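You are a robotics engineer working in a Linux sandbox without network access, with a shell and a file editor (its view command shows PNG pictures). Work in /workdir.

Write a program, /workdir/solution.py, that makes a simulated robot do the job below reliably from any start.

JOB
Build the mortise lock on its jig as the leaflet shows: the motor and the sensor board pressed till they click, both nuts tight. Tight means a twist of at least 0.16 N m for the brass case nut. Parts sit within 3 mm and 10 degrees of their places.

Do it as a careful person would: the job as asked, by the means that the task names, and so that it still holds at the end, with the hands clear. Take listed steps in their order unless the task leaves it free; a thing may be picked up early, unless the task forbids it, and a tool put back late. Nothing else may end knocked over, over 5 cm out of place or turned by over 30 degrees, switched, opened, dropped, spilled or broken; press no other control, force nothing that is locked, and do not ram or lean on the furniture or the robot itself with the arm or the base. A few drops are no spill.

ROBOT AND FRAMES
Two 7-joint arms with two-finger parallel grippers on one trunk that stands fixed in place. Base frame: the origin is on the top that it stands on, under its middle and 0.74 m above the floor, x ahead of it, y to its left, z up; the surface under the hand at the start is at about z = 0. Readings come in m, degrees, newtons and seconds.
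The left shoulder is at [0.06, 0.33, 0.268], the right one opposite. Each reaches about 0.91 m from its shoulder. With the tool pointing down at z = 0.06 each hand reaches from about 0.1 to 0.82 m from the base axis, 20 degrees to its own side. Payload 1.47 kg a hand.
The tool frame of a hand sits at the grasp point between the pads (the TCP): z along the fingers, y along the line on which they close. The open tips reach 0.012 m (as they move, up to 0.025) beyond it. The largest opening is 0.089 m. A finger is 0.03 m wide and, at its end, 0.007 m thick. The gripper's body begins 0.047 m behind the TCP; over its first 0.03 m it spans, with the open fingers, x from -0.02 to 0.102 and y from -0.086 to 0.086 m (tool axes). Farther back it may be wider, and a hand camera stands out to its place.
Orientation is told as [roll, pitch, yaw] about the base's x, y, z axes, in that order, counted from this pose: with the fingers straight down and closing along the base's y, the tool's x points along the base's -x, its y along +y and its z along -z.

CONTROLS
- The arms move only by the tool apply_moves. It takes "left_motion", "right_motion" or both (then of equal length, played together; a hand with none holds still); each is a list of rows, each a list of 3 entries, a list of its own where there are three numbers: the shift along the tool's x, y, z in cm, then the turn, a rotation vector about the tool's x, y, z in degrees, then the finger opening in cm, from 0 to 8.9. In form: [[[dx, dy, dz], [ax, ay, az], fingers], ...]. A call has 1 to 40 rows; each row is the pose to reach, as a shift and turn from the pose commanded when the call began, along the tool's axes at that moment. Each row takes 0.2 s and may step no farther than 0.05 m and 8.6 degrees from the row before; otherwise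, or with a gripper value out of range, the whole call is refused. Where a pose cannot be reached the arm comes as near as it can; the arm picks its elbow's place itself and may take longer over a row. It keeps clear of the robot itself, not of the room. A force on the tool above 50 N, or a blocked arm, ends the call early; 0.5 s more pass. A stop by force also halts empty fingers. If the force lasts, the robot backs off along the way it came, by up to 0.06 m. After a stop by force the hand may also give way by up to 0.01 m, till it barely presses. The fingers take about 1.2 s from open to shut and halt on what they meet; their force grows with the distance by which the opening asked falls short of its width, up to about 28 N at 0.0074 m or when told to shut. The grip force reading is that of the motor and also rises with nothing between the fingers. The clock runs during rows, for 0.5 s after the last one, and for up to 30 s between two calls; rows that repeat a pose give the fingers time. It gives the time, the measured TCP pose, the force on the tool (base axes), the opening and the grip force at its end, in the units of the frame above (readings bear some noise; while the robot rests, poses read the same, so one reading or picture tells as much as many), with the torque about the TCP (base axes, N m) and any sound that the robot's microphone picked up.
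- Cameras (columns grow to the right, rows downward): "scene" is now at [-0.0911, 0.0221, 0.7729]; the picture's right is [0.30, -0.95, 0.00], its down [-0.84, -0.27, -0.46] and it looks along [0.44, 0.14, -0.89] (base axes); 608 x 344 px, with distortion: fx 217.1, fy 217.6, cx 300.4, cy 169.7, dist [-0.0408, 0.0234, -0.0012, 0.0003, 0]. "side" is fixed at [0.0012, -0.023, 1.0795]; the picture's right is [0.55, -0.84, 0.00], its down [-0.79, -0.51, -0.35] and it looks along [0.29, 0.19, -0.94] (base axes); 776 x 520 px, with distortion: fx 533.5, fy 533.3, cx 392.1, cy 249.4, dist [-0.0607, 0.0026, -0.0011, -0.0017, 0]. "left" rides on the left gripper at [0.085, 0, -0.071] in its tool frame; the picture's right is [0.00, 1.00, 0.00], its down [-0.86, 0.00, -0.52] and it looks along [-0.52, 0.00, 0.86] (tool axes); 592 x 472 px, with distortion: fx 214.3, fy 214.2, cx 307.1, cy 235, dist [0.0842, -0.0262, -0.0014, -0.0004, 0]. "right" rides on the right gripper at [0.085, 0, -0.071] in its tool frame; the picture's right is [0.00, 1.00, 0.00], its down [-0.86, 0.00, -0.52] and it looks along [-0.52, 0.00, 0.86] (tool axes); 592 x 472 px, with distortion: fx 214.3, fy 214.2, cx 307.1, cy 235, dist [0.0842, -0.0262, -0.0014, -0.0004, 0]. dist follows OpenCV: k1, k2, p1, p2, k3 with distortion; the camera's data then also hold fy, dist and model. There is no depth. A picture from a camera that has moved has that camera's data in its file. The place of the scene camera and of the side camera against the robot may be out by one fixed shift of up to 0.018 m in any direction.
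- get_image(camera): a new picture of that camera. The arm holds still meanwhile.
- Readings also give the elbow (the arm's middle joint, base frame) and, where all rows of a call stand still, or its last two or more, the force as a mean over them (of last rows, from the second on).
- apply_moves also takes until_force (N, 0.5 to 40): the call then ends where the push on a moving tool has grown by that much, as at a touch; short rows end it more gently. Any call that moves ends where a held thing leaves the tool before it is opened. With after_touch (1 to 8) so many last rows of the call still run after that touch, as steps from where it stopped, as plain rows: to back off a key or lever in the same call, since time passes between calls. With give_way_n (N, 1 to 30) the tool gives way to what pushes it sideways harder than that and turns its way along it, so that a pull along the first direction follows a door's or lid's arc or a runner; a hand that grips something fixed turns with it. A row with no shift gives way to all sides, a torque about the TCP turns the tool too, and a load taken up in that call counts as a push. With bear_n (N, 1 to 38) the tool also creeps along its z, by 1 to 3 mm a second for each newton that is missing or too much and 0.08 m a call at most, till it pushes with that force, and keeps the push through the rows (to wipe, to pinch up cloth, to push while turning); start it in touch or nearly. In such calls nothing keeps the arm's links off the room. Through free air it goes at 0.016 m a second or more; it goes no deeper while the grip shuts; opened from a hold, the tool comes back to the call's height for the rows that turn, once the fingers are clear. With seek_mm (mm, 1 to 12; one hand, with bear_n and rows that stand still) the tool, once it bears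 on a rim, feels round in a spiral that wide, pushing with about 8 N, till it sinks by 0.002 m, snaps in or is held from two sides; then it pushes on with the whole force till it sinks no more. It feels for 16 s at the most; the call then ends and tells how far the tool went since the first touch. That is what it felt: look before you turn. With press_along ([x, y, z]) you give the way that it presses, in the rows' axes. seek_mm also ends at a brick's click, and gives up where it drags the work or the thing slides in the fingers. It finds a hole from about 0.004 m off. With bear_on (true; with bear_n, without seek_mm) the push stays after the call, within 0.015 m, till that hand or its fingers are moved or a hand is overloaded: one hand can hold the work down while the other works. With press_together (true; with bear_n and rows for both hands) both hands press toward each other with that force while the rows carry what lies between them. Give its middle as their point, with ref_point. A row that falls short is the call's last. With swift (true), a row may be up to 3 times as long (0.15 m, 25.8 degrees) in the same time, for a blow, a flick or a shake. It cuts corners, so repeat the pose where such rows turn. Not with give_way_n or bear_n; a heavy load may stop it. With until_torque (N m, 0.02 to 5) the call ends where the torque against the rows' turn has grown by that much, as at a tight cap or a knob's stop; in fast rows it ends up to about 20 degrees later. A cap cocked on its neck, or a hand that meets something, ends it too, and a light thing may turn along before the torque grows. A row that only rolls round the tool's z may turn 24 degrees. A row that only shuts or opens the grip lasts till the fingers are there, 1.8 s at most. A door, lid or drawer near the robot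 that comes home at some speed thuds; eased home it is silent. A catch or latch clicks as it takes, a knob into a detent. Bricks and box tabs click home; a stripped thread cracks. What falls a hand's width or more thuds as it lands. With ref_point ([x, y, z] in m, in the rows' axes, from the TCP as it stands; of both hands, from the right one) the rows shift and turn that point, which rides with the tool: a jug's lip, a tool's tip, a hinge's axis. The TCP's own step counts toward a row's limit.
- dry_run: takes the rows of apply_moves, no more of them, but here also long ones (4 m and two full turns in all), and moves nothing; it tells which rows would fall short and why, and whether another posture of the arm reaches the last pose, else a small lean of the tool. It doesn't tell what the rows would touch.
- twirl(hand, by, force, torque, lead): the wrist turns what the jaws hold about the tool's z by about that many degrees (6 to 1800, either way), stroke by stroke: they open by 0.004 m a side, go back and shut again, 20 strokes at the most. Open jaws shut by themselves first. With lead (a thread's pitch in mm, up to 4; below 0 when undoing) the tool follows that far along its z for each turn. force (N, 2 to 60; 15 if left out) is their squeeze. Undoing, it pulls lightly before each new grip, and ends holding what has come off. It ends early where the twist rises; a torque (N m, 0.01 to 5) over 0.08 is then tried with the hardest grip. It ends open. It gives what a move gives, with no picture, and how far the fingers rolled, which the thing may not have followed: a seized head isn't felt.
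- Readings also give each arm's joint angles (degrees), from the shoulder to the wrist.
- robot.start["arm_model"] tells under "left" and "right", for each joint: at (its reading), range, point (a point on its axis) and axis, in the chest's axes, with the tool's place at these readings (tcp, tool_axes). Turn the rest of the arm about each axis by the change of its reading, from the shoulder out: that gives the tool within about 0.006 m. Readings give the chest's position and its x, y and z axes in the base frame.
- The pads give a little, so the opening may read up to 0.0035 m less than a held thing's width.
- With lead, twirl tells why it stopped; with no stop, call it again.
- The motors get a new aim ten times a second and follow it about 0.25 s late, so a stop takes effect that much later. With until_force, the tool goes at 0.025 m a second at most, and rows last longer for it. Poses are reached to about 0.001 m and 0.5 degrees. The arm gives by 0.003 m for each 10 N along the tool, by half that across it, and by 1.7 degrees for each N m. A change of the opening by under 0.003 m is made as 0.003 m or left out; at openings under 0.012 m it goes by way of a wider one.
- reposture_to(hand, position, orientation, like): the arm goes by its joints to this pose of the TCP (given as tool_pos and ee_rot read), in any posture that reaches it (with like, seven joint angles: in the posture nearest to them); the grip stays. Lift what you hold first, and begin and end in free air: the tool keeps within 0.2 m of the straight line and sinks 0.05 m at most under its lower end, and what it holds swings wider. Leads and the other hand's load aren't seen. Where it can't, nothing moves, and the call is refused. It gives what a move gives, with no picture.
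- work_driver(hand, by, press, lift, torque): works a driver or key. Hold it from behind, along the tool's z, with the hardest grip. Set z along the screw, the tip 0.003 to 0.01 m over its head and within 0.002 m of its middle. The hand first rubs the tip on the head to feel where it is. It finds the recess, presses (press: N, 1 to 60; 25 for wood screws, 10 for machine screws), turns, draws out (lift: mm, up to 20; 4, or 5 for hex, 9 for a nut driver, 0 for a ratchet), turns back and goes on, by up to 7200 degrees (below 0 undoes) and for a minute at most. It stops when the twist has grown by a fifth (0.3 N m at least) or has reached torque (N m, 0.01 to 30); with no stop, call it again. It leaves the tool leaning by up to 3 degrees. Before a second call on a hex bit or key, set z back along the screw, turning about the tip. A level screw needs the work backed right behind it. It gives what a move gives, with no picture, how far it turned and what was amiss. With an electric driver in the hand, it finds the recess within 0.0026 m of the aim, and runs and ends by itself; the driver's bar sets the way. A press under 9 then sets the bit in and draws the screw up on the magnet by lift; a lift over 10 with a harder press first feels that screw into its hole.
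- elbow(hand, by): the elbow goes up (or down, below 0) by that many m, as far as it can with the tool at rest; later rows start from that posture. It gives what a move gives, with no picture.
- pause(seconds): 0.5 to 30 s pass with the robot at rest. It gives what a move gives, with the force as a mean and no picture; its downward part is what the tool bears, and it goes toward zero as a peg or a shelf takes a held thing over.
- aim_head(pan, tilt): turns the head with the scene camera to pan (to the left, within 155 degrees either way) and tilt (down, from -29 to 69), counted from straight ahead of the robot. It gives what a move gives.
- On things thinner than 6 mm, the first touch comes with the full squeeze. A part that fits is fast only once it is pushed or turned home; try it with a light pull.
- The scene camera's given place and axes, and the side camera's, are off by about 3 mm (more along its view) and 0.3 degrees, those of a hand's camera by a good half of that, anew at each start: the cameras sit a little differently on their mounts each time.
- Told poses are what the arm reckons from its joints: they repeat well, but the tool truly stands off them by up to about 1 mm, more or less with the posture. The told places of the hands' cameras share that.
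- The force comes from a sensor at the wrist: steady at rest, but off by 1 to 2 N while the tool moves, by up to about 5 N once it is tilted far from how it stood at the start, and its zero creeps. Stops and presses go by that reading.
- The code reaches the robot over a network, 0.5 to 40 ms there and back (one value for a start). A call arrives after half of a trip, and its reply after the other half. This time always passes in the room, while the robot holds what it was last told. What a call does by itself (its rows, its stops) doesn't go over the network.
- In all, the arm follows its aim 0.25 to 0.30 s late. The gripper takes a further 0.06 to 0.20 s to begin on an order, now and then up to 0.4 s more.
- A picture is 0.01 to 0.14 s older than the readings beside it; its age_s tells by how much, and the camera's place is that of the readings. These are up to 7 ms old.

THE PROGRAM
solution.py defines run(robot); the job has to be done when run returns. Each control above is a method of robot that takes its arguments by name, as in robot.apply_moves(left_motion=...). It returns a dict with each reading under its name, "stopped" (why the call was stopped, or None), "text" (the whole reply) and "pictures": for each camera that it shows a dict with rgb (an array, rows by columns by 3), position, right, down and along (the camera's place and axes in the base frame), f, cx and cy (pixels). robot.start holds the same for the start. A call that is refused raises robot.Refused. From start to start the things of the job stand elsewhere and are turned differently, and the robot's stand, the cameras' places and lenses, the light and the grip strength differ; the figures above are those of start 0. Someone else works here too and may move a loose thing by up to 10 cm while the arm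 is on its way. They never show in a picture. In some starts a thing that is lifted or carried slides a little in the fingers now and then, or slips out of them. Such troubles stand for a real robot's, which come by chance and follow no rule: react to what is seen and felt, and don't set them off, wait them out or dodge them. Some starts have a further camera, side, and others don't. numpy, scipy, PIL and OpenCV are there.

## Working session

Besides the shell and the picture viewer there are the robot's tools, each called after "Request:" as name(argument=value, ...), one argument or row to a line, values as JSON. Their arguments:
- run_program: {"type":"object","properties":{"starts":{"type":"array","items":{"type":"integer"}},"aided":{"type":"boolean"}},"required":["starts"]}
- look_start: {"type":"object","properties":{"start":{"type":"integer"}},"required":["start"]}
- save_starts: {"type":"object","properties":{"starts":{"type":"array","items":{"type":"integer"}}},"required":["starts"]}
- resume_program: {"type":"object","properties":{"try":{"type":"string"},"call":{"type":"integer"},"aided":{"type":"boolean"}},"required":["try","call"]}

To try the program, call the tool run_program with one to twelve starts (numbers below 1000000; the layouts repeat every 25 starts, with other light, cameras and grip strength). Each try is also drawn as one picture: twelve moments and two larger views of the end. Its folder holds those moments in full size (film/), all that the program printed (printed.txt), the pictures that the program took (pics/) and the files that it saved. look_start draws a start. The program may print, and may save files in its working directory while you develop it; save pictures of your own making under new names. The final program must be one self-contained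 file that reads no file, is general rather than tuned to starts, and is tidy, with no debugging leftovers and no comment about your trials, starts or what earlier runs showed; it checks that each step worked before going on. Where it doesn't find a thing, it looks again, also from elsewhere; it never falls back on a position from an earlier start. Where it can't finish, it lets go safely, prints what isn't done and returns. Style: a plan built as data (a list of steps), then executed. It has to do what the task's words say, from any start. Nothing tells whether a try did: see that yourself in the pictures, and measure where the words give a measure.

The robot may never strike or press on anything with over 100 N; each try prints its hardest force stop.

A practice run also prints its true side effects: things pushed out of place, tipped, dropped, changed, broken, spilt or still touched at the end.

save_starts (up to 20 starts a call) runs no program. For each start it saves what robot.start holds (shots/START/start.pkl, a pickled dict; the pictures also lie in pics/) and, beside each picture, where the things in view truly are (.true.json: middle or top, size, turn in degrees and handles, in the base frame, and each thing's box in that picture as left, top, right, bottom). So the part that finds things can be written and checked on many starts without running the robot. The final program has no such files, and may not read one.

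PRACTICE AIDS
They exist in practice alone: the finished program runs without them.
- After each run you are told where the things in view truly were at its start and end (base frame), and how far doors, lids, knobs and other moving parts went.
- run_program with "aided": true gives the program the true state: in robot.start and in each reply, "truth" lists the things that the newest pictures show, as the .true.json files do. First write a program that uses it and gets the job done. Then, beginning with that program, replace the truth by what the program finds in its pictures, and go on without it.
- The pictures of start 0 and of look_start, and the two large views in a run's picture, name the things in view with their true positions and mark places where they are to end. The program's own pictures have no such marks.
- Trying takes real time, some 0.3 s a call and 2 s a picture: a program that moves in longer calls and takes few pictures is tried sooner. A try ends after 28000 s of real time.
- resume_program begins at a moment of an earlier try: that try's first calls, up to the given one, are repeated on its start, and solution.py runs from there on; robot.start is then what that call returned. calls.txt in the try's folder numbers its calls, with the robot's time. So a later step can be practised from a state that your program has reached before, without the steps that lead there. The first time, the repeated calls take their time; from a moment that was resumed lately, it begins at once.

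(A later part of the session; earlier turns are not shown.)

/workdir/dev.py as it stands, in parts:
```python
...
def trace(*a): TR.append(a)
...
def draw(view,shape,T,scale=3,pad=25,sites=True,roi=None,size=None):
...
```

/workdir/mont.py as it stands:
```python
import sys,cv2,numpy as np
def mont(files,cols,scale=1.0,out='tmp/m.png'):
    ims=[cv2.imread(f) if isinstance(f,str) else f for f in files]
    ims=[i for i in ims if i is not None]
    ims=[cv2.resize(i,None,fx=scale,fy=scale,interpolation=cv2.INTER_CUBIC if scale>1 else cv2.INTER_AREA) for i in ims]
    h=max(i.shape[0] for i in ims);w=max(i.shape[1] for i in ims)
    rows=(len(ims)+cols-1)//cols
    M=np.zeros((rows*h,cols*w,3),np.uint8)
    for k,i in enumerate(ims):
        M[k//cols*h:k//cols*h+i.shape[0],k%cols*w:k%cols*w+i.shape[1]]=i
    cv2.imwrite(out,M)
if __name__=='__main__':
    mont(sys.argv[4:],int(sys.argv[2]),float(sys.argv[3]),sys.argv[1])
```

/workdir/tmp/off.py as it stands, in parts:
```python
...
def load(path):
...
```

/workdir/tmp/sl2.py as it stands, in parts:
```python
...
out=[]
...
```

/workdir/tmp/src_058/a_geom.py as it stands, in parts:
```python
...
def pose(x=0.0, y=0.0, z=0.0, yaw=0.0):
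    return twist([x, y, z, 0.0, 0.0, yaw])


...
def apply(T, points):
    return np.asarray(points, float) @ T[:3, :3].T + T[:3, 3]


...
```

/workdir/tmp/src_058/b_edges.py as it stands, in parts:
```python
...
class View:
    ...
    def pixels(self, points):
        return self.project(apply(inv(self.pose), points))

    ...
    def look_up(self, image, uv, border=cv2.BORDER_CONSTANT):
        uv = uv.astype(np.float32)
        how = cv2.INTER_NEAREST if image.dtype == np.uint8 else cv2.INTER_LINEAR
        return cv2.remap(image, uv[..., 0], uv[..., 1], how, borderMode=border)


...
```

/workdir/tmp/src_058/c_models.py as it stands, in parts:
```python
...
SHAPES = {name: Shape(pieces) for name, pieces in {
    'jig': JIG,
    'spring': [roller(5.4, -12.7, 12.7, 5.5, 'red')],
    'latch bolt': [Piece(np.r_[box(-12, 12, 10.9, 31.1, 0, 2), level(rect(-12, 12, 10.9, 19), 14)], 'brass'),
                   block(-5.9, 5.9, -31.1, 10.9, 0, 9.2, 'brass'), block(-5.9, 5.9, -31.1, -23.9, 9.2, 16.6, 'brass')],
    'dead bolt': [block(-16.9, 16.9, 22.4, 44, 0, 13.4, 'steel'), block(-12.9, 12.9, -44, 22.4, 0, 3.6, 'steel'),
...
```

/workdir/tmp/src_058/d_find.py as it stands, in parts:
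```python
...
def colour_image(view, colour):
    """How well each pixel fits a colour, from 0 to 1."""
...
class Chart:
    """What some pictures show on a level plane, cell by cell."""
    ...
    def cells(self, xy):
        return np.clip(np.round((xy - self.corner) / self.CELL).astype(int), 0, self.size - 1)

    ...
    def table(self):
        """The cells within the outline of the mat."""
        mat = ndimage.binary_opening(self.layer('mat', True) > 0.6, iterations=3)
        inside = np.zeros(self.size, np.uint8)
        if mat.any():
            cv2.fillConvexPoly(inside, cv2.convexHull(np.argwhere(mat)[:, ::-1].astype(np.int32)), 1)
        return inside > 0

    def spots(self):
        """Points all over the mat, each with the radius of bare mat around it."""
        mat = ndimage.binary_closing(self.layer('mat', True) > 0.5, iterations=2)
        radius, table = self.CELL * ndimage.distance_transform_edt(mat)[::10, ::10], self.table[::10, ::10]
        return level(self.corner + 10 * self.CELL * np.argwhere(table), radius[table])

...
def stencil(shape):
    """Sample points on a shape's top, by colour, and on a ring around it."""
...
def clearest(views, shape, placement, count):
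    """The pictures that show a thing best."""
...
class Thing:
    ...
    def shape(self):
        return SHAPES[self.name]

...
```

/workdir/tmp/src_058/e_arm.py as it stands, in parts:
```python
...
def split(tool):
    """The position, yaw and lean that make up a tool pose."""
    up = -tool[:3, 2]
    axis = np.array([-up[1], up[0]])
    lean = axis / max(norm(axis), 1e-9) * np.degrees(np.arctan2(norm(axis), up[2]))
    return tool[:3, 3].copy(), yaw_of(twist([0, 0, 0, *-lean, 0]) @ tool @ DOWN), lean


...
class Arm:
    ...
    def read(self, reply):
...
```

```bash
cd /workdir; cat src/c_*.py | head -120; sed -n 1,150p src/b_*.py | grep -n "class View" ; cat > tmp/lv.py <<'EOF'
exec(open('/workdir/dev.py').read())
import json
from PIL import Image
def load_views(run):
    meta = pickle.load(open(f'/workdir/runs/{run}/views.pkl','rb'))
    files = sorted(f for f in glob.glob(f'/workdir/runs/{run}/pics/*.png') if not f.split('/')[-1].startswith('000'))
    return meta, files
EOF
ls tmp/*.py | head -80
```

```text
# ---------------------------------------------------------------- the things on the table

def block(x0, x1, y0, y1, z0, z1, colour='', **how):
    return Piece(box(x0, x1, y0, y1, z0, z1), colour, **how)


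def drum(r, z0, z1, colour):
    return Piece(prism(disc(0, 0, r), z0, z1), colour)


def roller(r, y0, y1, z, colour):
    return Piece(np.array([[a, y, b] for y in (y0, y1) for a, b in disc(0, z, r, 16)]), colour, 'outline')


def pin(x, y, r, z0, z1):
    return Piece(np.r_[prism(disc(x, y, r, 12), z0, z1 - 1.2), level(disc(x, y, r - 1, 12), z1)], 'steel', 'outline')


def patch(outline, z, colour='', shade=0):
    return Piece(level(outline, z), colour, shade=shade, flat=True)


def hole(x, y, r, z, shade=-1):
    return patch(disc(x, y, r, 16), z, shade=shade)


def through(*mouths):
    """Holes with their other mouths, in the underside."""
    return [*mouths] + [patch(mouth.points[::-1, :2], 0, shade=mouth.shade) for mouth in mouths]


def rail(x0, x1, y0, y1, height=4.9):
    """A low wall with a ridge along its longer side."""
    dx, dy = (1, 0) if x1 - x0 < y1 - y0 else (0, 1)
    ridge = level(rect(x0 + dx, x1 - dx, y0 + dy, y1 - dy), height)
    return Piece(np.r_[box(x0, x1, y0, y1, 0, height - 1.2), ridge], 'black', 'outline', -1)


def tumbler(colour, tab):
    return [block(-10.8, 10.8, -23.8, 23.8, 0, 3.8, colour), block(-15.1, -10.8, tab - 4.2, tab + 4.2, 0, 3.8, colour),
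            *through(hole(0, -16, 3.7, 3.8, 0), hole(0, 12, 4.7, 3.8, 0))]


def gear(r, colour):
    return [drum(r, 0, 10.1, colour), drum(6.9, 10.1, 16, colour), *through(hole(0, 0, 2.9, 16))]


# The jig's frame: origin on the middle of the case's floor, y toward the faceplate.
FLOOR = 15.0
FACEPLATE, FACEPLATE_TOP = 48.8, 23.0
POSTS, POST_TOP = ((-36, 35), (29, -38)), 31.0
SOCKET = (120.5, -17.3)         # where the bar stands on the tray
RING, TUMBLER_PIN, SMALL_PIN, LARGE_PIN = (-36, -1), (4, -21), (62, 14), (46, -11)

JIG = (
    [Piece(prism(rounded(-134.6, 134.6, -68.5, 70.7, 6), -FLOOR, -3.4), 'orange'),
     block(-99.8, 99.8, -48.7, FACEPLATE, -3.4, 0, 'grey', edges='top'),
     block(-119.4, 119.4, FACEPLATE, 51.5, -3.4, FACEPLATE_TOP, 'steel', edges='top'),
     patch(rect(-40.2, 40.2, -66.3, -54.1), -3.2, 'white', 1),
     Piece(np.r_[prism(disc(*RING, 15.5), 0, 3.5), level(disc(*RING, 14.5), 4.7)], 'black', 'outline', -1),
     rail(-79.5, -60.5, -44.5, -41.6, 8.5), rail(34, 58, 29.5, 32.5), rail(70, 88, -42.4, -39.5),
     pin(-54, 6.8, 2.5, 0, 14.4), pin(*TUMBLER_PIN, 3, 0, 19.2)]
    + [pin(x, y, 2.5, 0, 18.3) for x, y in (SMALL_PIN, LARGE_PIN)]
    + [pin(x, y, 2.9, 0, POST_TOP) for x, y in POSTS]
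    + [rail(x - 1.46, x + 1.46, y0, y1) for x, y0, y1 in (
        (-84, 30, FACEPLATE), (-56, 30, FACEPLATE), (-78, -41.6, 4.9), (-62, -41.6, 4.9),
        (-15, 28, FACEPLATE), (23, 28, FACEPLATE), (29.1, 33.1, FACEPLATE), (62.9, 33.1, FACEPLATE),
        (67.1, -34.9, -9.1), (90.9, -34.9, -9.1))]
    + [block(x - 8, x + 8, y0, y1, -3.4, 14.4, 'white')
       for x in (-111.9, 111.9) for y0, y1 in ((36.9, 48.7), (53, 61.8))]
    + [Piece(np.array([[a, 48.7, 0.3], [b, 48.7, 0.3], [b, 48.7, 15.5], [a, 48.7, 15.5]]), shade=-1, flat=True)
       for a, b in ((-82.5, -57.5), (-13.5, 21.5))])

SHAPES = {name: Shape(pieces) for name, pieces in {
    'jig': JIG,
    'spring': [roller(5.4, -12.7, 12.7, 5.5, 'red')],
    'latch bolt': [Piece(np.r_[box(-12, 12, 10.9, 31.1, 0, 2), level(rect(-12, 12, 10.9, 19), 14)], 'brass'),
                   block(-5.9, 5.9, -31.1, 10.9, 0, 9.2, 'brass'), block(-5.9, 5.9, -31.1, -23.9, 9.2, 16.6, 'brass')],
    'dead bolt': [block(-16.9, 16.9, 22.4, 44, 0, 13.4, 'steel'), block(-12.9, 12.9, -44, 22.4, 0, 3.6, 'steel'),
                  pin(0, 2.9, 2.9, 3.6, 17.3),
                  *through(patch(np.r_[disc(0, -25.2, 3.4, 16)[:9], disc(0, -35.8, 3.4, 16)[np.r_[8:16, 0]]], 3.6))],
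    'follower': [drum(12.15, 0, 18.8, 'bronze'), block(-39, -11.7, -3.6, 3.6, 11.2, 17.6, 'bronze'),
                 *through(patch(rect(-4.35, 4.35, -4.35, 4.35), 18.8, shade=-1))],
    'brass tumbler': tumbler('brass', 18.7),
    'blue tumbler': tumbler('blue', 6.6),
    'copper tumbler': tumbler('orange', -5.6),
    'sensor board': [block(-13.5, 13.5, -5, 5, 0, 1.9, 'green', edges='none'),
                     block(-14.9, 14.9, -7, 7, 1.9, 4.9, 'green', edges='outline'),
                     block(-7.1, 13, -4.9, 4.9, 4.9, 14.1, 'black'), block(-12.2, -7.1, -3, 3, 6.9, 13.6, 'red')],
    'motor': [Piece(np.r_[prism(rounded(-9.7, 9.7, -31.2, -9, 3), 0, 13),
                          level(rounded(-9, 9, -29.8, -10.7, 2), 14.9)], 'steel'),
              block(-10, 10, -9, 7.1, 0, 14.7, 'white'), roller(2.5, 7.1, 31.6, 8.5, 'brass')],
    'black gear': gear(11.9, 'black'),
    'white gear': gear(17, 'white'),
    'sleeve': [drum(6.45, 0, 20, 'yellow'), *through(hole(0, 0, 3.5, 20))],
    'cover': [block(-100, 100, -49, 48.3, 0, 18.5, 'grey'),
              Piece(np.r_[prism(rounded(-8.7, 16.8, -20.7, 18.8, 5), 18.5, 26.8),
                          level(rounded(-7.2, 15.3, -19.2, 17.3, 3.5), 28.3)], 'grey'),
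              patch(rect(43, 89.2, 1.9, 24.2), 18.5, 'white', 1), hole(*RING, 7.5, 18.5, 0)]
             + [hole(x, y, 3.8, 18.5, 0) for x, y in POSTS],
    'nut': [drum(11.9, 3.5, 18, 'brass'), drum(7.8, 0, 3.5, 'brass'), *through(hole(0, 0, 3, 18))],
    'bar': [block(-4, 4, -4, 4, 0, 64, 'black')],
    'tray': [Piece(prism(rounded(-135.5, 135.5, -37.7, 37.7, 5), 0, 8), 'white', 'outline')],
    'socket': [block(-9.7, 9.7, -9.7, 9.7, 0, 24, 'white')],
    'pedestal': [block(-7, 7, -21, 21, 0, 16, 'white')],
    'leaflet': [Piece(np.array([[x, y, z] for x in (-210.5, 210.5)
                                for y, z in ((-98, 0), (-100.3, 4), (46, 258), (98, 0))], float), 'print')],
    'large carton': [block(-130, 130, -78, 78, 0, 106, 'card')],
    'small carton': [block(-80, 80, -60, 60, 0, 85, 'card')],
    'column': [drum(63.6, 0, 8, ''), drum(47.7, 8, 200, '')],
    'pole': [drum(52, 0, 700, '')],
}.items()}
5:class View:
tmp/agg.py
tmp/bar1.py
tmp/bar2.py
tmp/bar3.py
tmp/collect.py
tmp/dev_047.py
tmp/e.py
tmp/e1.py
tmp/e2.py
tmp/e3.py
tmp/e4.py
tmp/e5.py
tmp/e6.py
tmp/e7.py
tmp/final_036.py
tmp/final_056.py
tmp/final_058.py
tmp/gap.py
tmp/gap2.py
tmp/gap3.py
tmp/gap4.py
tmp/hook22.py
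tmp/hook70.py
tmp/hv.py
tmp/lint.py
tmp/lv.py
tmp/m1.py
tmp/m2.py
tmp/mc.py
tmp/multi.py
tmp/o1.py
tmp/off.py
tmp/ped.py
tmp/rk.py
tmp/scan.py
tmp/show2.py
tmp/show4.py
tmp/show5.py
tmp/sl2.py
tmp/slides.py
tmp/sub.py
tmp/t1.py
tmp/t2.py
tmp/tray.py
tmp/v1.py
tmp/v3.py
tmp/v4.py
tmp/v5.py
tmp/val1.py
tmp/val2.py
tmp/val3.py
tmp/val4.py
tmp/val5.py
tmp/val6.py
tmp/zreg.py
```

```bash
cd /workdir; cat src/b_*.py; cat rv.py; cat surv.py | head -50
```

```text
# ---------------------------------------------------------------- pictures and edge fitting

class View:
    """A picture with its lens, the camera's pose and a mask of the pixels worth using."""

    def __init__(self, picture):
        self.rgb = np.asarray(picture['rgb'])[:, :, :3].astype(np.float32)
        self.height, self.width = self.rgb.shape[:2]
        self.focal = np.array([picture['f'], picture.get('fy', picture['f'])], float)
        self.centre = np.array([picture['cx'], picture['cy']], float)
        self.dist = np.array(picture.get('dist', np.zeros(5)), float)
        u, _, vt = np.linalg.svd(np.array([picture[k] for k in ('right', 'down', 'along')], float).T)
        self.told = np.eye(4)
        self.told[:3, :3] = u @ vt
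        self.told[:3, 3] = 1000 * np.asarray(picture['position'], float)
        self.pose = self.told
        self.free = np.ones((self.height, self.width), np.uint8)
        self.colours = {}

    def project(self, points):
        """Pixels of points in the camera's frame; the lens is taken as linear far outside the picture."""
        xy = points[..., :2] / np.maximum(points[..., 2:], 5.0)
        x, y = xy[..., 0], xy[..., 1]
        k1, k2, p1, p2, k3 = self.dist
        r2 = np.minimum(x * x + y * y, 3.0)
        radial = 1 + r2 * (k1 + r2 * (k2 + r2 * k3))
        a, b = np.clip(x, -2, 2), np.clip(y, -2, 2)
        bent = np.stack([x * radial + 2 * p1 * a * b + p2 * (r2 + 2 * a * a),
                         y * radial + p1 * (r2 + 2 * b * b) + 2 * p2 * a * b], -1)
        return bent * self.focal + self.centre

    def pixels(self, points):
        return self.project(apply(inv(self.pose), points))

    def ground(self):
        """Where each pixel's ray meets the plane of the table."""
        uv = np.mgrid[1.5:self.width:4, 1.5:self.height:4].T
        lens = np.array([[self.focal[0], 0, self.centre[0]], [0, self.focal[1], self.centre[1]], [0, 0, 1]])
        rays = level(cv2.undistortPoints(uv.reshape(-1, 1, 2), lens, self.dist)[:, 0], 1) @ self.pose[:3, :3].T
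        points = self.pose[:2, 3] + self.pose[2, 3] * rays[:, :2] / np.maximum(-rays[:, 2:], 1e-3)
        return cv2.resize(points.reshape(uv.shape), (self.width, self.height))

    def look_up(self, image, uv, border=cv2.BORDER_CONSTANT):
        uv = uv.astype(np.float32)
        how = cv2.INTER_NEAREST if image.dtype == np.uint8 else cv2.INTER_LINEAR
        return cv2.remap(image, uv[..., 0], uv[..., 1], how, borderMode=border)


class Sites:
    """Short stretches of a shape's visible edges, each with the colour steps found across it."""
    STEP = 0.5

    def __init__(self, view, shape, to_camera, reach, free=None, spacing=5.0):
        self.view, self.shape = view, shape
        eye = inv(to_camera)[:3, 3]
        a, b = shape.points[shape.i], shape.points[shape.j]
        front1, front2 = (((eye - a) * n).sum(1) > 0 for n in (shape.n1, shape.n2))
        seen = np.flatnonzero((front1 != front2) | (shape.crease & front1))
        span = norm(view.project(apply(to_camera, a[seen])) - view.project(apply(to_camera, b[seen])), axis=1)
        count = np.clip(np.round(span / spacing), 1, 150).astype(int)
        edge = np.repeat(seen, count)
        share = np.repeat(1.0 / count, count)
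        t = (np.arange(len(edge)) - np.repeat(np.cumsum(count) - count, count) + 0.5) * share
        run = b[edge] - a[edge]
        points = a[edge] + run * t[:, None]
        uv = view.project(apply(to_camera, points))
        along = view.project(apply(to_camera, points + run * share[:, None] / 2)) - uv
        length = 2 * norm(along, axis=1)
        normal = np.c_[along[:, 1], -along[:, 0]] * 2 / np.maximum(length, 1e-6)[:, None]
        inward = view.project(apply(to_camera, points + 0.05 * (shape.inside[edge] - points))) - uv
        normal *= np.where((inward * normal).sum(1) > 0, -1, 1)[:, None]
        keep = (length > 0.3) & (length < 4 * spacing) & (apply(to_camera, points)[:, 2] > 20)
        if len(edge):
            across = uv[:, None] + normal[:, None] * np.array([-2.0, 0.0, 2.0])[:, None]
            keep &= view.look_up(view.free if free is None else free, across).all(1)
            keep[keep] = ~shape.hides(eye, points[keep])
        self.edge, self.points = edge[keep], points[keep]
        self.uv, self.normal, self.length = uv[keep], normal[keep], length[keep]
        self.offset = self.strength = np.zeros((0, 3))
        if keep.any():
            self._measure(along[keep], reach)

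    def _measure(self, along, reach):
        steps = np.arange(-reach - 1.5, reach + 1.6, self.STEP)
        line = self.uv[:, None] + self.normal[:, None] * steps[:, None]
        profile = np.mean([self.view.look_up(self.view.rgb, line + along[:, None] * k, cv2.BORDER_REPLICATE)
                           for k in (-0.72, -0.24, 0.24, 0.72)], 0)
        slope = ndimage.gaussian_filter1d(profile, 1.0, axis=1, order=1, mode='nearest') / self.STEP
        size = norm(slope, axis=2)
        left, middle, right = size[:, :-2], size[:, 1:-1], size[:, 2:]
        shade = self.shape.shade[self.edge][:, None]
        peak = (middle > left) & (middle >= right) & (slope[:, 1:-1].sum(2) * shade <= 0)
        offset = steps[1:-1] + self.STEP * 0.5 * (right - left) / np.maximum(2 * middle - left - right, 1e-6)
        height = np.where(peak & (np.abs(offset) <= reach), middle, 0)
        best = np.argsort(-height, axis=1)[:, :3]
        height = np.take_along_axis(height, best, 1)
        self.offset = np.where(height > 0, np.take_along_axis(offset, best, 1), 0)
        faint = np.clip(3 + 0.09 * profile.mean((1, 2)), 5, 12)[:, None]
        self.strength = height ** 2 / (height ** 2 + faint ** 2) * np.sqrt(height / (height[:, :1] + 1e-6))

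    def shift(self, to_camera):
        """How far each site moves across its edge when the shape stands at this pose."""
        return ((self.view.project(apply(to_camera, self.points)) - self.uv) * self.normal).sum(1)


@dataclass
class Fit:
    x: np.ndarray = None
    match: float = 0.0          # share of the visible edge length that lies on a colour step
    length: float = 0.0         # visible edge length, pixels
    pose: np.ndarray = None
    worth: float = 0.0          # the match, weighed by how well the colours agree


def fit_edges(shape, views, to_cameras, prior, reach=4.0, masks=None, start=None):
    """Finds the x, of about the prior's size, for which to_cameras(x) lays the edges onto the pictures."""
    prior = np.asarray(prior, float)
    x = np.zeros(len(prior)) if start is None else np.array(start, float)
    masks = masks or [None] * len(views)
    for width in ([reach] if reach > 3 else []) + [3.0, 2.0]:
        base, at = x.copy(), to_cameras(x)
        sites = [Sites(v, shape, T, width, m) for v, T, m in zip(views, at, masks)]
        length = np.concatenate([s.length for s in sites])
        if length.sum() < 10:
            return Fit(x)
        offset = np.concatenate([s.offset for s in sites])
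        strength = np.concatenate([s.strength for s in sites])
        J = np.stack([np.concatenate([s.shift(T) for s, T in zip(sites, to_cameras(x + d))]) / 0.02
                      for d in 0.02 * np.eye(len(x))], 1)
        for sigma in np.geomspace(width / 2, 0.55, 8):
            miss = offset - (J @ (x - base))[:, None]
            like = strength * np.exp(-0.5 * (miss / sigma) ** 2)
            share = like / (like.sum(1, keepdims=True) + 0.25)
            weight = length / 5.0 / sigma ** 2
            H = (J.T * weight * share.sum(1)) @ J + np.diag(prior ** -2)
            x = x + np.linalg.solve(H, J.T @ (weight * (share * miss).sum(1)) - x / prior ** 2)
    miss = offset - (J @ (x - base))[:, None]
    match = (strength * np.exp(-0.5 * (miss / 0.7) ** 2)).max(1) @ length / length.sum()
    return Fit(x, match, length.sum())


def fit_pose(shape, views, guess, prior, reach=4.0, masks=None):
    """Refines a pose in the base frame; the prior gives six sizes along and about the base's axes."""
    middle, cameras = apply(guess, shape.middle), [inv(v.pose) for v in views]
    fit = fit_edges(shape, views, lambda x: [C @ about(middle, x) @ guess for C in cameras],
                    np.maximum(prior, 1e-3), reach, masks)
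    fit.pose = about(middle, fit.x) @ guess
    return fit
from dev import *
import json,os
class A: pass
def load_views(run):
    d=glob.glob(f'/workdir/runs/{run}*')[0];meta=pickle.load(open(d+'/views.pkl','rb'))
    fs=[f for f in sorted(glob.glob(d+'/pics/*.png'),key=lambda f:int(os.path.basename(f).split('_')[0])) if not os.path.basename(f).startswith('000') and ('left' in f or 'right' in f)]
    V=[None]
    pos=[1000*np.array(json.load(open(f[:-4]+'.json'))['position']) for f in fs];k=0;pairs=[]
    for m in meta:
        while k<len(fs) and norm(pos[k]-m['told'][:3,3])>0.2: k+=1
        if k<len(fs): pairs.append((m,fs[k]));k+=1
    for m,f in pairs:
        j=json.load(open(f[:-4]+'.json'));j['rgb']=cv2.imread(f)[:,:,::-1];v=View(j);v.told=m['told'];v.focal=m['focal'];v.centre=m['centre'];v.dist=m['dist']
        v.m=m;v.file=f;v.index=m['index'];v.tool=m['tool'];v.pose=v.told@m['mount'];v.arm=A();v.arm.held=None;v.arm.side=m['side']
        v.free[int(v.centre[1]+0.73*v.focal[1]):]=0
        for fg in finger_poses(m['span'] if m['held'] else m['opening']): cover_up(v,v.free,FINGER_PIECES,v.tool@fg,5 if np.allclose(m['mount'],np.eye(4)) else 1)
        V.append(v)
    return V
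def bgr(v): return v.rgb[:,:,::-1].astype(np.uint8)
class FakeRobot:
    def __init__(s): s.start=pickle.load(open('/workdir/shots/0/start.pkl','rb'))
def load_job(path):
    st=pickle.load(open(path,'rb'));job=Job(FakeRobot())
    job.__dict__.update({k:v for k,v in st['job'].items() if k!='robot'})
    job.fixed=[Thing(d['name'],pose=d['pose'],tall=d['tall']) for d in st['fixed']]
    order=[]
    for d in st['things']:
        t=next(t for t in job.things if t.name==d['name'] and t not in order);order.append(t);t.__dict__.update({k:d[k] for k in ('pose','foot','last')})
    for arm,d in zip(job.arms,st['arms']): arm.__dict__.update({k:v for k,v in d.items() if k!='robot'})
    job.fitted={order[i]:T for i,T in st['fitted'].items()};job.working=None if st['working'] is None else job.arms[st['working']]
    return job,PLAN[st['index']]
def gaps(job,tool,opening,apart=()):
    sk=hand_skin(opening);P=apply(tool,sk[:,:3]);out=[]
    for t in job.known(*apart):
        g=t.clearance(P)-sk[:,3]
        if g.min()<6: out.append((t.name,round(float(g.min()),1),sk[g.argmin(),:3].round(0).tolist()))
    return out
def mask_views(job,V):
    sweep=[v for v in V[1:] if v.m['step']=='survey'][:17]
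    for v in V[1:]:
        for t in job.known():
            if t.tall: cover_up(v,v.free,t.shape.solids,t.pose,2)
    sp=Chart(sweep,0).spots();h=ConvexHull(sp[:,:2]);job.edges=h.equations
    for v in V[1:]:
        v.colours={};v.free[(v.ground()@job.edges[:,:2].T+job.edges[:,2]>10).any(2)]=0
    return sp[h.vertices,:2]
from dev import *
mask=np.load('tmp/mask.npy')
NAME={'brass latch bolt':'latch bolt','red bolt spring':'spring','bronze follower':'follower','steel dead bolt':'dead bolt','brass tumbler plate':'brass tumbler','blue tumbler plate':'blue tumbler','copper tumbler plate':'copper tumbler','large white gear':'white gear','small black gear':'black gear','yellow spacer sleeve':'sleeve','mortise case cover':'cover','square handle bar':'bar','brass case nut':'nut','worm drive motor':'motor','bolt sensor board':'sensor board'}
def tpose(t):
    n=NAME[t['name']];c=np.array(t['centre'])*1000;sh=SHAPES[n];mid=(sh.points.min(0)+sh.points.max(0))/2
    return n,pose(c[0],c[1],t['foot_top_z'][0]*1000,t['yaw'])@pose(-mid[0],-mid[1])
def load_run(k,run='006'):
    L=pickle.load(open(f'runs/{run}_start{k}/log.pkl','rb'));V=[];tr={}
    for c in L:
        v=View(c);v.tag=c['tag'];v.side=c['side'];v.tool=c['T']
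        if c['side'] in('left','right'):v.free=mask
        V.append(v)
        for t in c['truth']:
            if t['name'] in NAME: tr[(t['name'],tuple(t['centre']))]=tpose(t)
    for side in ('right','left'):
        vs=[v for v in V if v.side==side and v.tag=='jig']
        fs=[fit_pose(JIG,vs,pose(304+dx,170+dy,15,-90),[5,5,2,0,0,1],10) for dx in (-8,0,8) for dy in (-16,-8,0,8,16)]
        J=max(fs,key=lambda f:f.match).pose;J[2,3]=15
        f=fit_edges(JIG,vs,lambda x:[twist(x[6:])@inv(v.told)@J@twist(x[:6]) for v in vs],[3,3,.01,.05,.05,1,2,2,2,.25,.25,.25],8)
        f=fit_edges(JIG,vs,lambda x:[twist(x[6:])@inv(v.told)@J@twist(x[:6]) for v in vs],[3,3,.01,.05,.05,1,2,2,2,.25,.25,.25],4,start=f.x)
        J=J@twist(f.x[:6]);print(k,side,untwist(J),f.x[6:],round(f.match,2))
        for v in V:
            if v.side==side:v.pose=v.told@inv(twist(f.x[6:]))
    return V,list(tr.values()),J
if __name__=='__main__':
    for k in (1,7,8,9):
        V,tr,J=load_run(k)
        pickle.dump(([v.pose for v in V],tr,J),open(f'tmp/surv{k}.pkl','wb'))
```

```bash
cd /workdir; cat > tmp/b124.py <<'EOF'
from rv import *
V=load_views('060_start124')[1:18]
bar=SHAPES['bar'];T=pose(351.6,572.9,8,87.2)
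vs=clearest(V,bar,T,4)
ims=[]
for v in vs:
    colour_image(v,'black')
    pts=stencil(bar)[0]['black']
    uv=v.pixels(apply(T,pts))[None]
    m=[v.look_up(x.astype(np.float32),uv).mean() for x in v.colours['measures']]
    print(v.index,v.pose[:3,3],np.array(m),v.look_up(colour_image(v,'black'),uv).mean(), v.look_up(v.rgb,uv).mean((0,1)), pts[:,2].mean())
    im=draw(v,bar,T,size=400,pad=25,sites=False); ims.append(cv2.copyMakeBorder(im,0,401-im.shape[0],0,401-im.shape[1],0))
cv2.imwrite('tmp/b124.png',np.hstack(ims))
EOF
PYTHONPATH=. python tmp/b124.py
```

```text
Traceback (most recent call last):
  File "/workdir/tmp/b124.py", line 1, in <module>
    from rv import *
  File "/workdir/rv.py", line 1, in <module>
    from dev import *
  File "/workdir/dev.py", line 2, in <module>
    for f in sorted(glob.glob('/workdir/src/*.py')): exec(compile(open(f).read(),f,'exec'))
                                                     ~~~~^^^^^^^^^^^^^^^^^^^^^^^^^^^^^^^^^^
  File "/workdir/src/a_geom.py", line 14, in <module>
    import cv2
ModuleNotFoundError: No module named 'cv2'
```

View /workdir/tmp/b124.png

```text
The path /workdir/tmp/b124.png does not exist. Please provide a valid path.
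```

```bash
cd /workdir; cat py.sh; echo $PYTHONPATH; PYTHONPATH=$PYTHONPATH:. python tmp/b124.py
```

```text
#!/bin/bash
cd /workdir && PYTHONPATH=$PYTHONPATH:/workdir exec python "$@"
15 [326.1 515.7 289.8] [ 0.66  0.2  -0.11] 0.03904963 [115.87 104.46  88.76] 42.0
10 [475.2 498.1 289.9] [ 0.33  0.01 -1.37] 0.3080517 [24.07 29.33 20.44] 42.0
9 [355.6 751.6 289.7] [ 0.29 -0.04 -1.47] 0.15327756 [31.34 34.72 26.39] 42.0
8 [174.3 644.6 290.5] [ 0.43  0.15 -0.66] 0.7022913 [53.52 62.9  50.25] 42.0
```

View /workdir/tmp/b124.png

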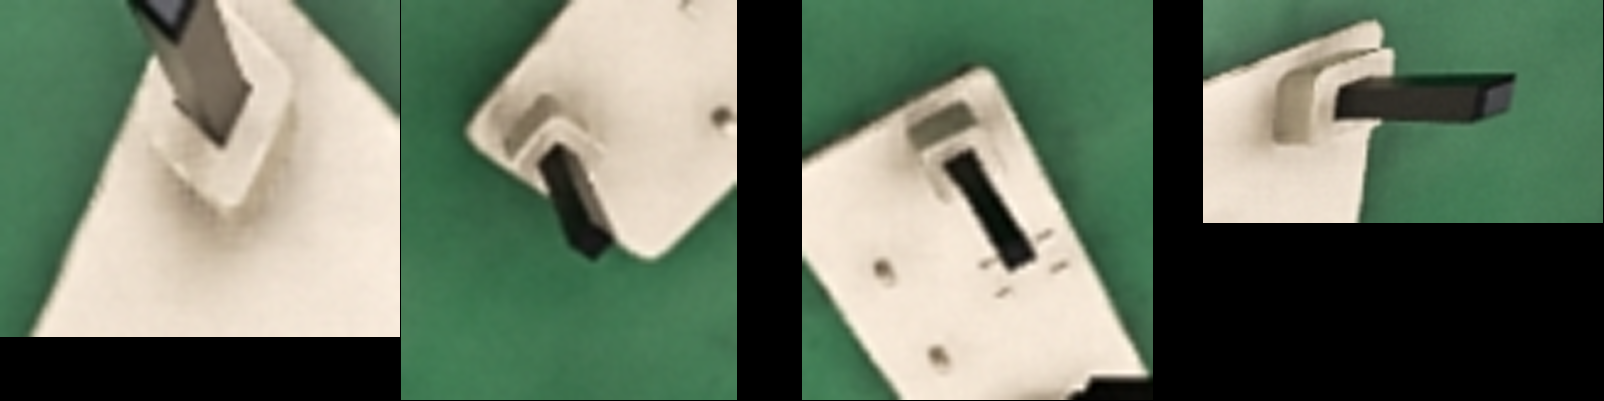

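```bash
cd /workdir; cat > tmp/st1.py <<'EOF'
import glob,re,collections
d=collections.defaultdict(list)
for f in sorted(glob.glob('/workdir/runs/0[2-6]*/trace.txt')):
    t=open(f).read().split('=====')[0]
    if 'calibrated' not in t: continue
    t=t.split('calibrated')[-1]
    for m in re.finditer(r'found ([a-z ]+?) (?:\((\S+), (\S+),|0\.0)',t):
        d[m[1]].append((float(m[2] or 0),f.split('/')[-2]))
for k,v in d.items():
    v.sort();print(k,len(v),[(a,b[:3]+b[9:]) for a,b in v[:4]],'med',v[len(v)//2][0])
EOF
python tmp/st1.py; ls -d runs/*/views.pkl | wc -l; du -sh runs; df -h . | tail -1
```

```text
tray 52 [(0.064, '060124'), (0.101, '0237'), (0.114, '0223'), (0.114, '03453')] med 0.152
cover 52 [(0.248, '04741'), (0.251, '0281'), (0.258, '0221'), (0.263, '0251')] med 0.357
large carton 52 [(0.077, '0232'), (0.079, '0223'), (0.08, '0293'), (0.089, '0234')] med 0.149
small carton 52 [(0.091, '04747'), (0.113, '0213'), (0.12, '0223'), (0.12, '0237')] med 0.208
leaflet 52 [(0.092, '04745'), (0.093, '04120'), (0.145, '04770'), (0.153, '02932')] med 0.263
nut 104 [(0.095, '04746'), (0.098, '0234'), (0.123, '03454'), (0.163, '03352')] med 0.435
dead bolt 52 [(0.186, '060124'), (0.21, '02530'), (0.248, '0234'), (0.266, '0223')] med 0.398
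white gear 52 [(0.216, '03456'), (0.228, '04770'), (0.245, '04741'), (0.265, '04745')] med 0.394
follower 52 [(0.156, '02832'), (0.171, '02932'), (0.232, '0223'), (0.234, '0237')] med 0.396
sleeve 104 [(0.0, '04741'), (0.115, '060124'), (0.153, '0234'), (0.158, '02831')] med 0.348
spring 52 [(0.049, '02934'), (0.05, '03334'), (0.059, '0299'), (0.074, '0229')] med 0.378
copper tumbler 52 [(0.161, '0223'), (0.228, '060124'), (0.229, '0293'), (0.24, '0234')] med 0.46
blue tumbler 52 [(0.103, '0223'), (0.161, '0293'), (0.186, '0281'), (0.201, '0234')] med 0.424
sensor board 52 [(0.091, '02832'), (0.103, '0237'), (0.106, '02932'), (0.143, '0213')] med 0.237
motor 52 [(0.15, '0203'), (0.157, '0223'), (0.172, '0293'), (0.176, '03334')] med 0.288
brass tumbler 52 [(0.103, '0223'), (0.114, '0293'), (0.121, '0234'), (0.136, '02934')] med 0.238
latch bolt 52 [(0.103, '0223'), (0.107, '02810'), (0.127, '02510'), (0.135, '0213')] med 0.28
black gear 52 [(0.104, '0223'), (0.104, '0232'), (0.114, '02530'), (0.129, '0293')] med 0.262
bar 52 [(0.0, '060124'), (0.068, '03456'), (0.077, '02810'), (0.081, '03358')] med 0.122
76
3.0G	runs
/dev/vda        252G  4.5G   77G   6% /
```

```bash
cd /workdir; cat > tmp/b2.py <<'EOF'
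from rv import *
import re,sys
from multiprocessing import Pool
def one(d):
    t=open(d+'/trace.txt').read().split('=====')[0]
    if 'calibrated' not in t: return []
    m=re.findall(r'cand bar \[(.*?)\] \[(.*?)\]',t)
    if not m: return []
    best=max(m,key=lambda a:np.prod(np.array(a[0].split(),float)[1:]))
    x,y,yaw=map(float,best[1].split())
    run=d.split('/')[-1]
    try:
        meta=pickle.load(open(d+'/views.pkl','rb'))
        V=load_views(run)[1:]
    except Exception as e: return []
    mounts={v.arm.side:v.m['mount'] for v in V if not np.allclose(v.m['mount'],np.eye(4))}
    V=V[:17]
    for v in V: v.pose=v.told@mounts.get(v.arm.side,np.eye(4))
    bar=SHAPES['bar'];T=pose(x,y,8,yaw);out=[]
    for v in clearest(V,bar,T,3):
        colour_image(v,'black')
        uv=v.pixels(apply(T,stencil(bar)[0]['black']))[None]
        out.append([np.median(v.look_up(x.astype(np.float32),uv)) for x in v.colours['measures']])
    return [(run,o) for o in out]
if __name__=='__main__':
    R=sum(Pool(4).map(one,sorted(os.path.dirname(f) for f in glob.glob('/workdir/runs/0[2-6]*/views.pkl'))),[])
    pickle.dump(R,open('tmp/b2.pkl','wb'))
    M=np.array([o for _,o in R]);print(len(M))
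    for lo,hi in ((-4,-1.6),(-1.6,-1.2),(-1.2,-0.8),(-0.8,-0.4),(-0.4,1)):
        s=M[(M[:,2]>lo)&(M[:,2]<=hi)]
        if len(s): print(lo,hi,len(s),np.percentile(s[:,0],[0,10,50,90,100]),np.percentile(s[:,1],[0,10,50,90,100]))
EOF
nproc; time ./py.sh tmp/b2.py
```

```text
2
27
-4 -1.6 1 [0.26 0.26 0.26 0.26 0.26] [-0.07 -0.07 -0.07 -0.07 -0.07]
-1.6 -1.2 3 [0.27 0.28 0.32 0.35 0.36] [-0.01  0.    0.05  0.06  0.06]
-1.2 -0.8 5 [0.41 0.42 0.46 0.54 0.56] [0.11 0.11 0.13 0.24 0.27]
-0.8 -0.4 15 [0.53 0.56 0.58 0.61 0.62] [0.17 0.18 0.2  0.23 0.24]
-0.4 1 3 [0.57 0.58 0.6  0.65 0.66] [0.18 0.18 0.18 0.19 0.2 ]
real	0m16.865s
user	0m24.558s
sys	0m4.722s
```

```bash
cd /workdir; cat > tmp/b3.py <<'EOF'
from rv import *
ims=[]
for d in sorted(os.path.dirname(f) for f in glob.glob('/workdir/runs/0[2-6]*/views.pkl')):
    t=open(d+'/trace.txt').read().split('=====')[0]
    if 'calibrated' not in t or len(glob.glob(d+'/pics/*.png'))<20: continue
    V=load_views(d.split('/')[-1])[1:]
    mounts={v.arm.side:v.m['mount'] for v in V if not np.allclose(v.m['mount'],np.eye(4))}
    V=V[:17]
    for v in V: v.pose=v.told@mounts.get(v.arm.side,np.eye(4))
    c=Chart(V,0)
    rgb=np.zeros((*c.size,3),np.float32)
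    for view,window,uv,w in c.sheets: rgb[window]+=view.look_up(view.rgb,uv)*(w/(c.weight[window]+1e-9))[...,None]
    im=np.ascontiguousarray(rgb[:,:,::-1].astype(np.uint8))
    cs,_=cv2.findContours(c.table.astype(np.uint8),cv2.RETR_EXTERNAL,cv2.CHAIN_APPROX_SIMPLE)
    cv2.drawContours(im,cs,-1,(255,0,255),1)
    sp=c.spots();h=ConvexHull(sp[:,:2]);cv2.polylines(im,[c.cells(sp[h.vertices,:2])[:,::-1].astype(np.int32).copy()],True,(0,255,255),1)
    a,b=c.cells(np.array([-150,-600])),c.cells(np.array([900,950]))
    im=im[a[0]:b[0],a[1]:b[1]];o=np.zeros((530,780,3),np.uint8);o[:im.shape[0],:im.shape[1]]=im[:530,:780]
    cv2.putText(o,d.split('/')[-1],(5,15),0,0.5,(0,255,255));ims.append(o)
print(len(ims))
ims=ims[-4:]
cv2.imwrite('tmp/b3.png',np.vstack([np.hstack(ims[:2]),np.hstack(ims[2:])]))
EOF
./py.sh tmp/b3.py
```

```text
9
```

View /workdir/tmp/b3.png

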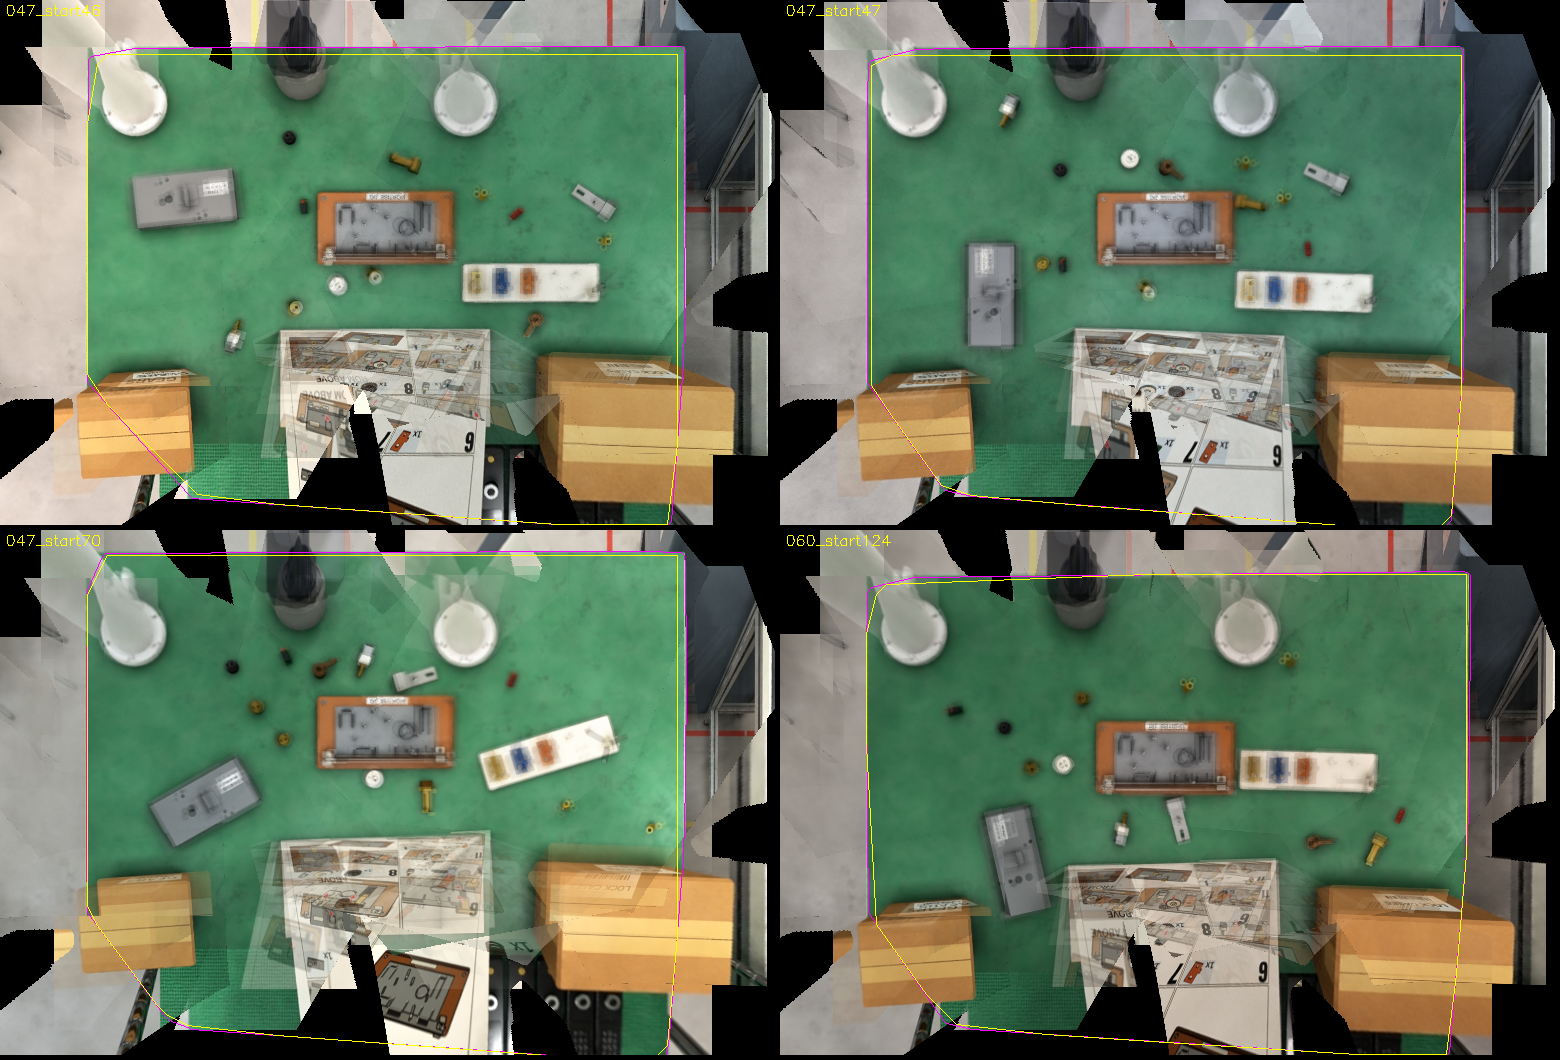

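```bash
cd /workdir; cat > tmp/st2.py <<'EOF'
import glob,re,collections
import numpy as np
d=collections.defaultdict(list);e=collections.defaultdict(list)
for f in sorted(glob.glob('/workdir/runs/0[3-6]*/trace.txt')):
    t=open(f).read()
    for m in re.finditer(r'\] see ([a-z ]+?) m (\S+) c (\S+)',t): d[m[1]].append((float(m[2]),float(m[3])))
    for m in re.finditer(r'\] check ([a-z ]+?) m (\S+)',t): e[m[1]].append(float(m[2]))
for k,v in d.items():
    v=np.array(v);print(f'{k:15}',len(v),'m',np.sort(v[:,0])[:4],np.median(v[:,0]),'c',np.sort(v[:,1])[:4],np.median(v[:,1]),'check',np.sort(e[k])[:4],np.median(e[k] or [0]))
EOF
python tmp/st2.py; cat tmp/sub.py
```

```text
latch bolt      29 m [0.62 0.63 0.63 0.64] 0.73 c [0.61 0.67 0.67 0.67] 0.94 check [0.61 0.64 0.67 0.68] 0.77
dead bolt       26 m [0.59 0.6  0.62 0.65] 0.715 c [0.79 0.83 0.84 0.85] 0.96 check [0.64 0.64 0.72 0.73] 0.76
follower        26 m [0.61 0.61 0.62 0.63] 0.67 c [0.52 0.61 0.78 0.81] 0.865 check [0.56 0.62 0.63 0.63] 0.68
spring          51 m [0.68 0.69 0.7  0.71] 0.78 c [0.5  0.5  0.52 0.53] 0.79 check [0.66 0.68 0.68 0.69] 0.75
bar             40 m [0.46 0.51 0.55 0.59] 0.665 c [0.21 0.36 0.38 0.38] 0.455 check [0.61 0.67 0.7  0.73] 0.805
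brass tumbler   22 m [0.54 0.62 0.64 0.65] 0.69 c [0.85 0.88 0.88 0.88] 0.9 check [0.63 0.65 0.66 0.67] 0.715
blue tumbler    21 m [0.65 0.67 0.67 0.68] 0.71 c [0.87 0.87 0.87 0.87] 0.88 check [0.64 0.65 0.66 0.66] 0.715
copper tumbler  21 m [0.62 0.65 0.66 0.67] 0.7 c [0.78 0.79 0.82 0.83] 0.86 check [0.66 0.66 0.67 0.67] 0.73
sensor board    22 m [0.57 0.57 0.58 0.59] 0.64 c [0.59 0.67 0.67 0.68] 0.705 check [] 0.0
motor           29 m [0.57 0.58 0.6  0.61] 0.64 c [0.43 0.8  0.83 0.84] 0.88 check [] 0.0
black gear      22 m [0.5  0.5  0.52 0.52] 0.58 c [0.59 0.71 0.72 0.74] 0.77 check [0.49 0.5  0.5  0.52] 0.555
white gear      20 m [0.62 0.64 0.65 0.65] 0.665 c [0.82 0.83 0.85 0.88] 0.92 check [0.61 0.61 0.61 0.62] 0.65
sleeve          45 m [0.71 0.72 0.73 0.73] 0.83 c [0.59 0.6  0.6  0.6 ] 0.64 check [0.63 0.68 0.71 0.72] 0.775
cover           20 m [0.6  0.62 0.63 0.64] 0.675 c [0.92 0.93 0.93 0.93] 0.94 check [0.65 0.67 0.67 0.67] 0.73
nut             45 m [0.72 0.73 0.74 0.75] 0.8 c [0.48 0.82 0.88 0.91] 0.95 check [0.65 0.66 0.66 0.67] 0.72
def sub(f,a,b):
    f='/workdir/src/'+[x for x in __import__('os').listdir('/workdir/src') if x.startswith(f+'_')][0] if len(f)==1 else f
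    s=open(f).read();assert s.count(a)==1,(f,a,s.count(a));open(f,'w').write(s.replace(a,b))
def between(f,a,z,b):
    f='/workdir/src/'+[x for x in __import__('os').listdir('/workdir/src') if x.startswith(f+'_')][0] if len(f)==1 else f
    s=open(f).read();assert s.count(a)==1,(f,a,s.count(a));i=s.index(a);j=s.index(z,i+1) if z else len(s);open(f,'w').write(s[:i]+b+s[j:])
```

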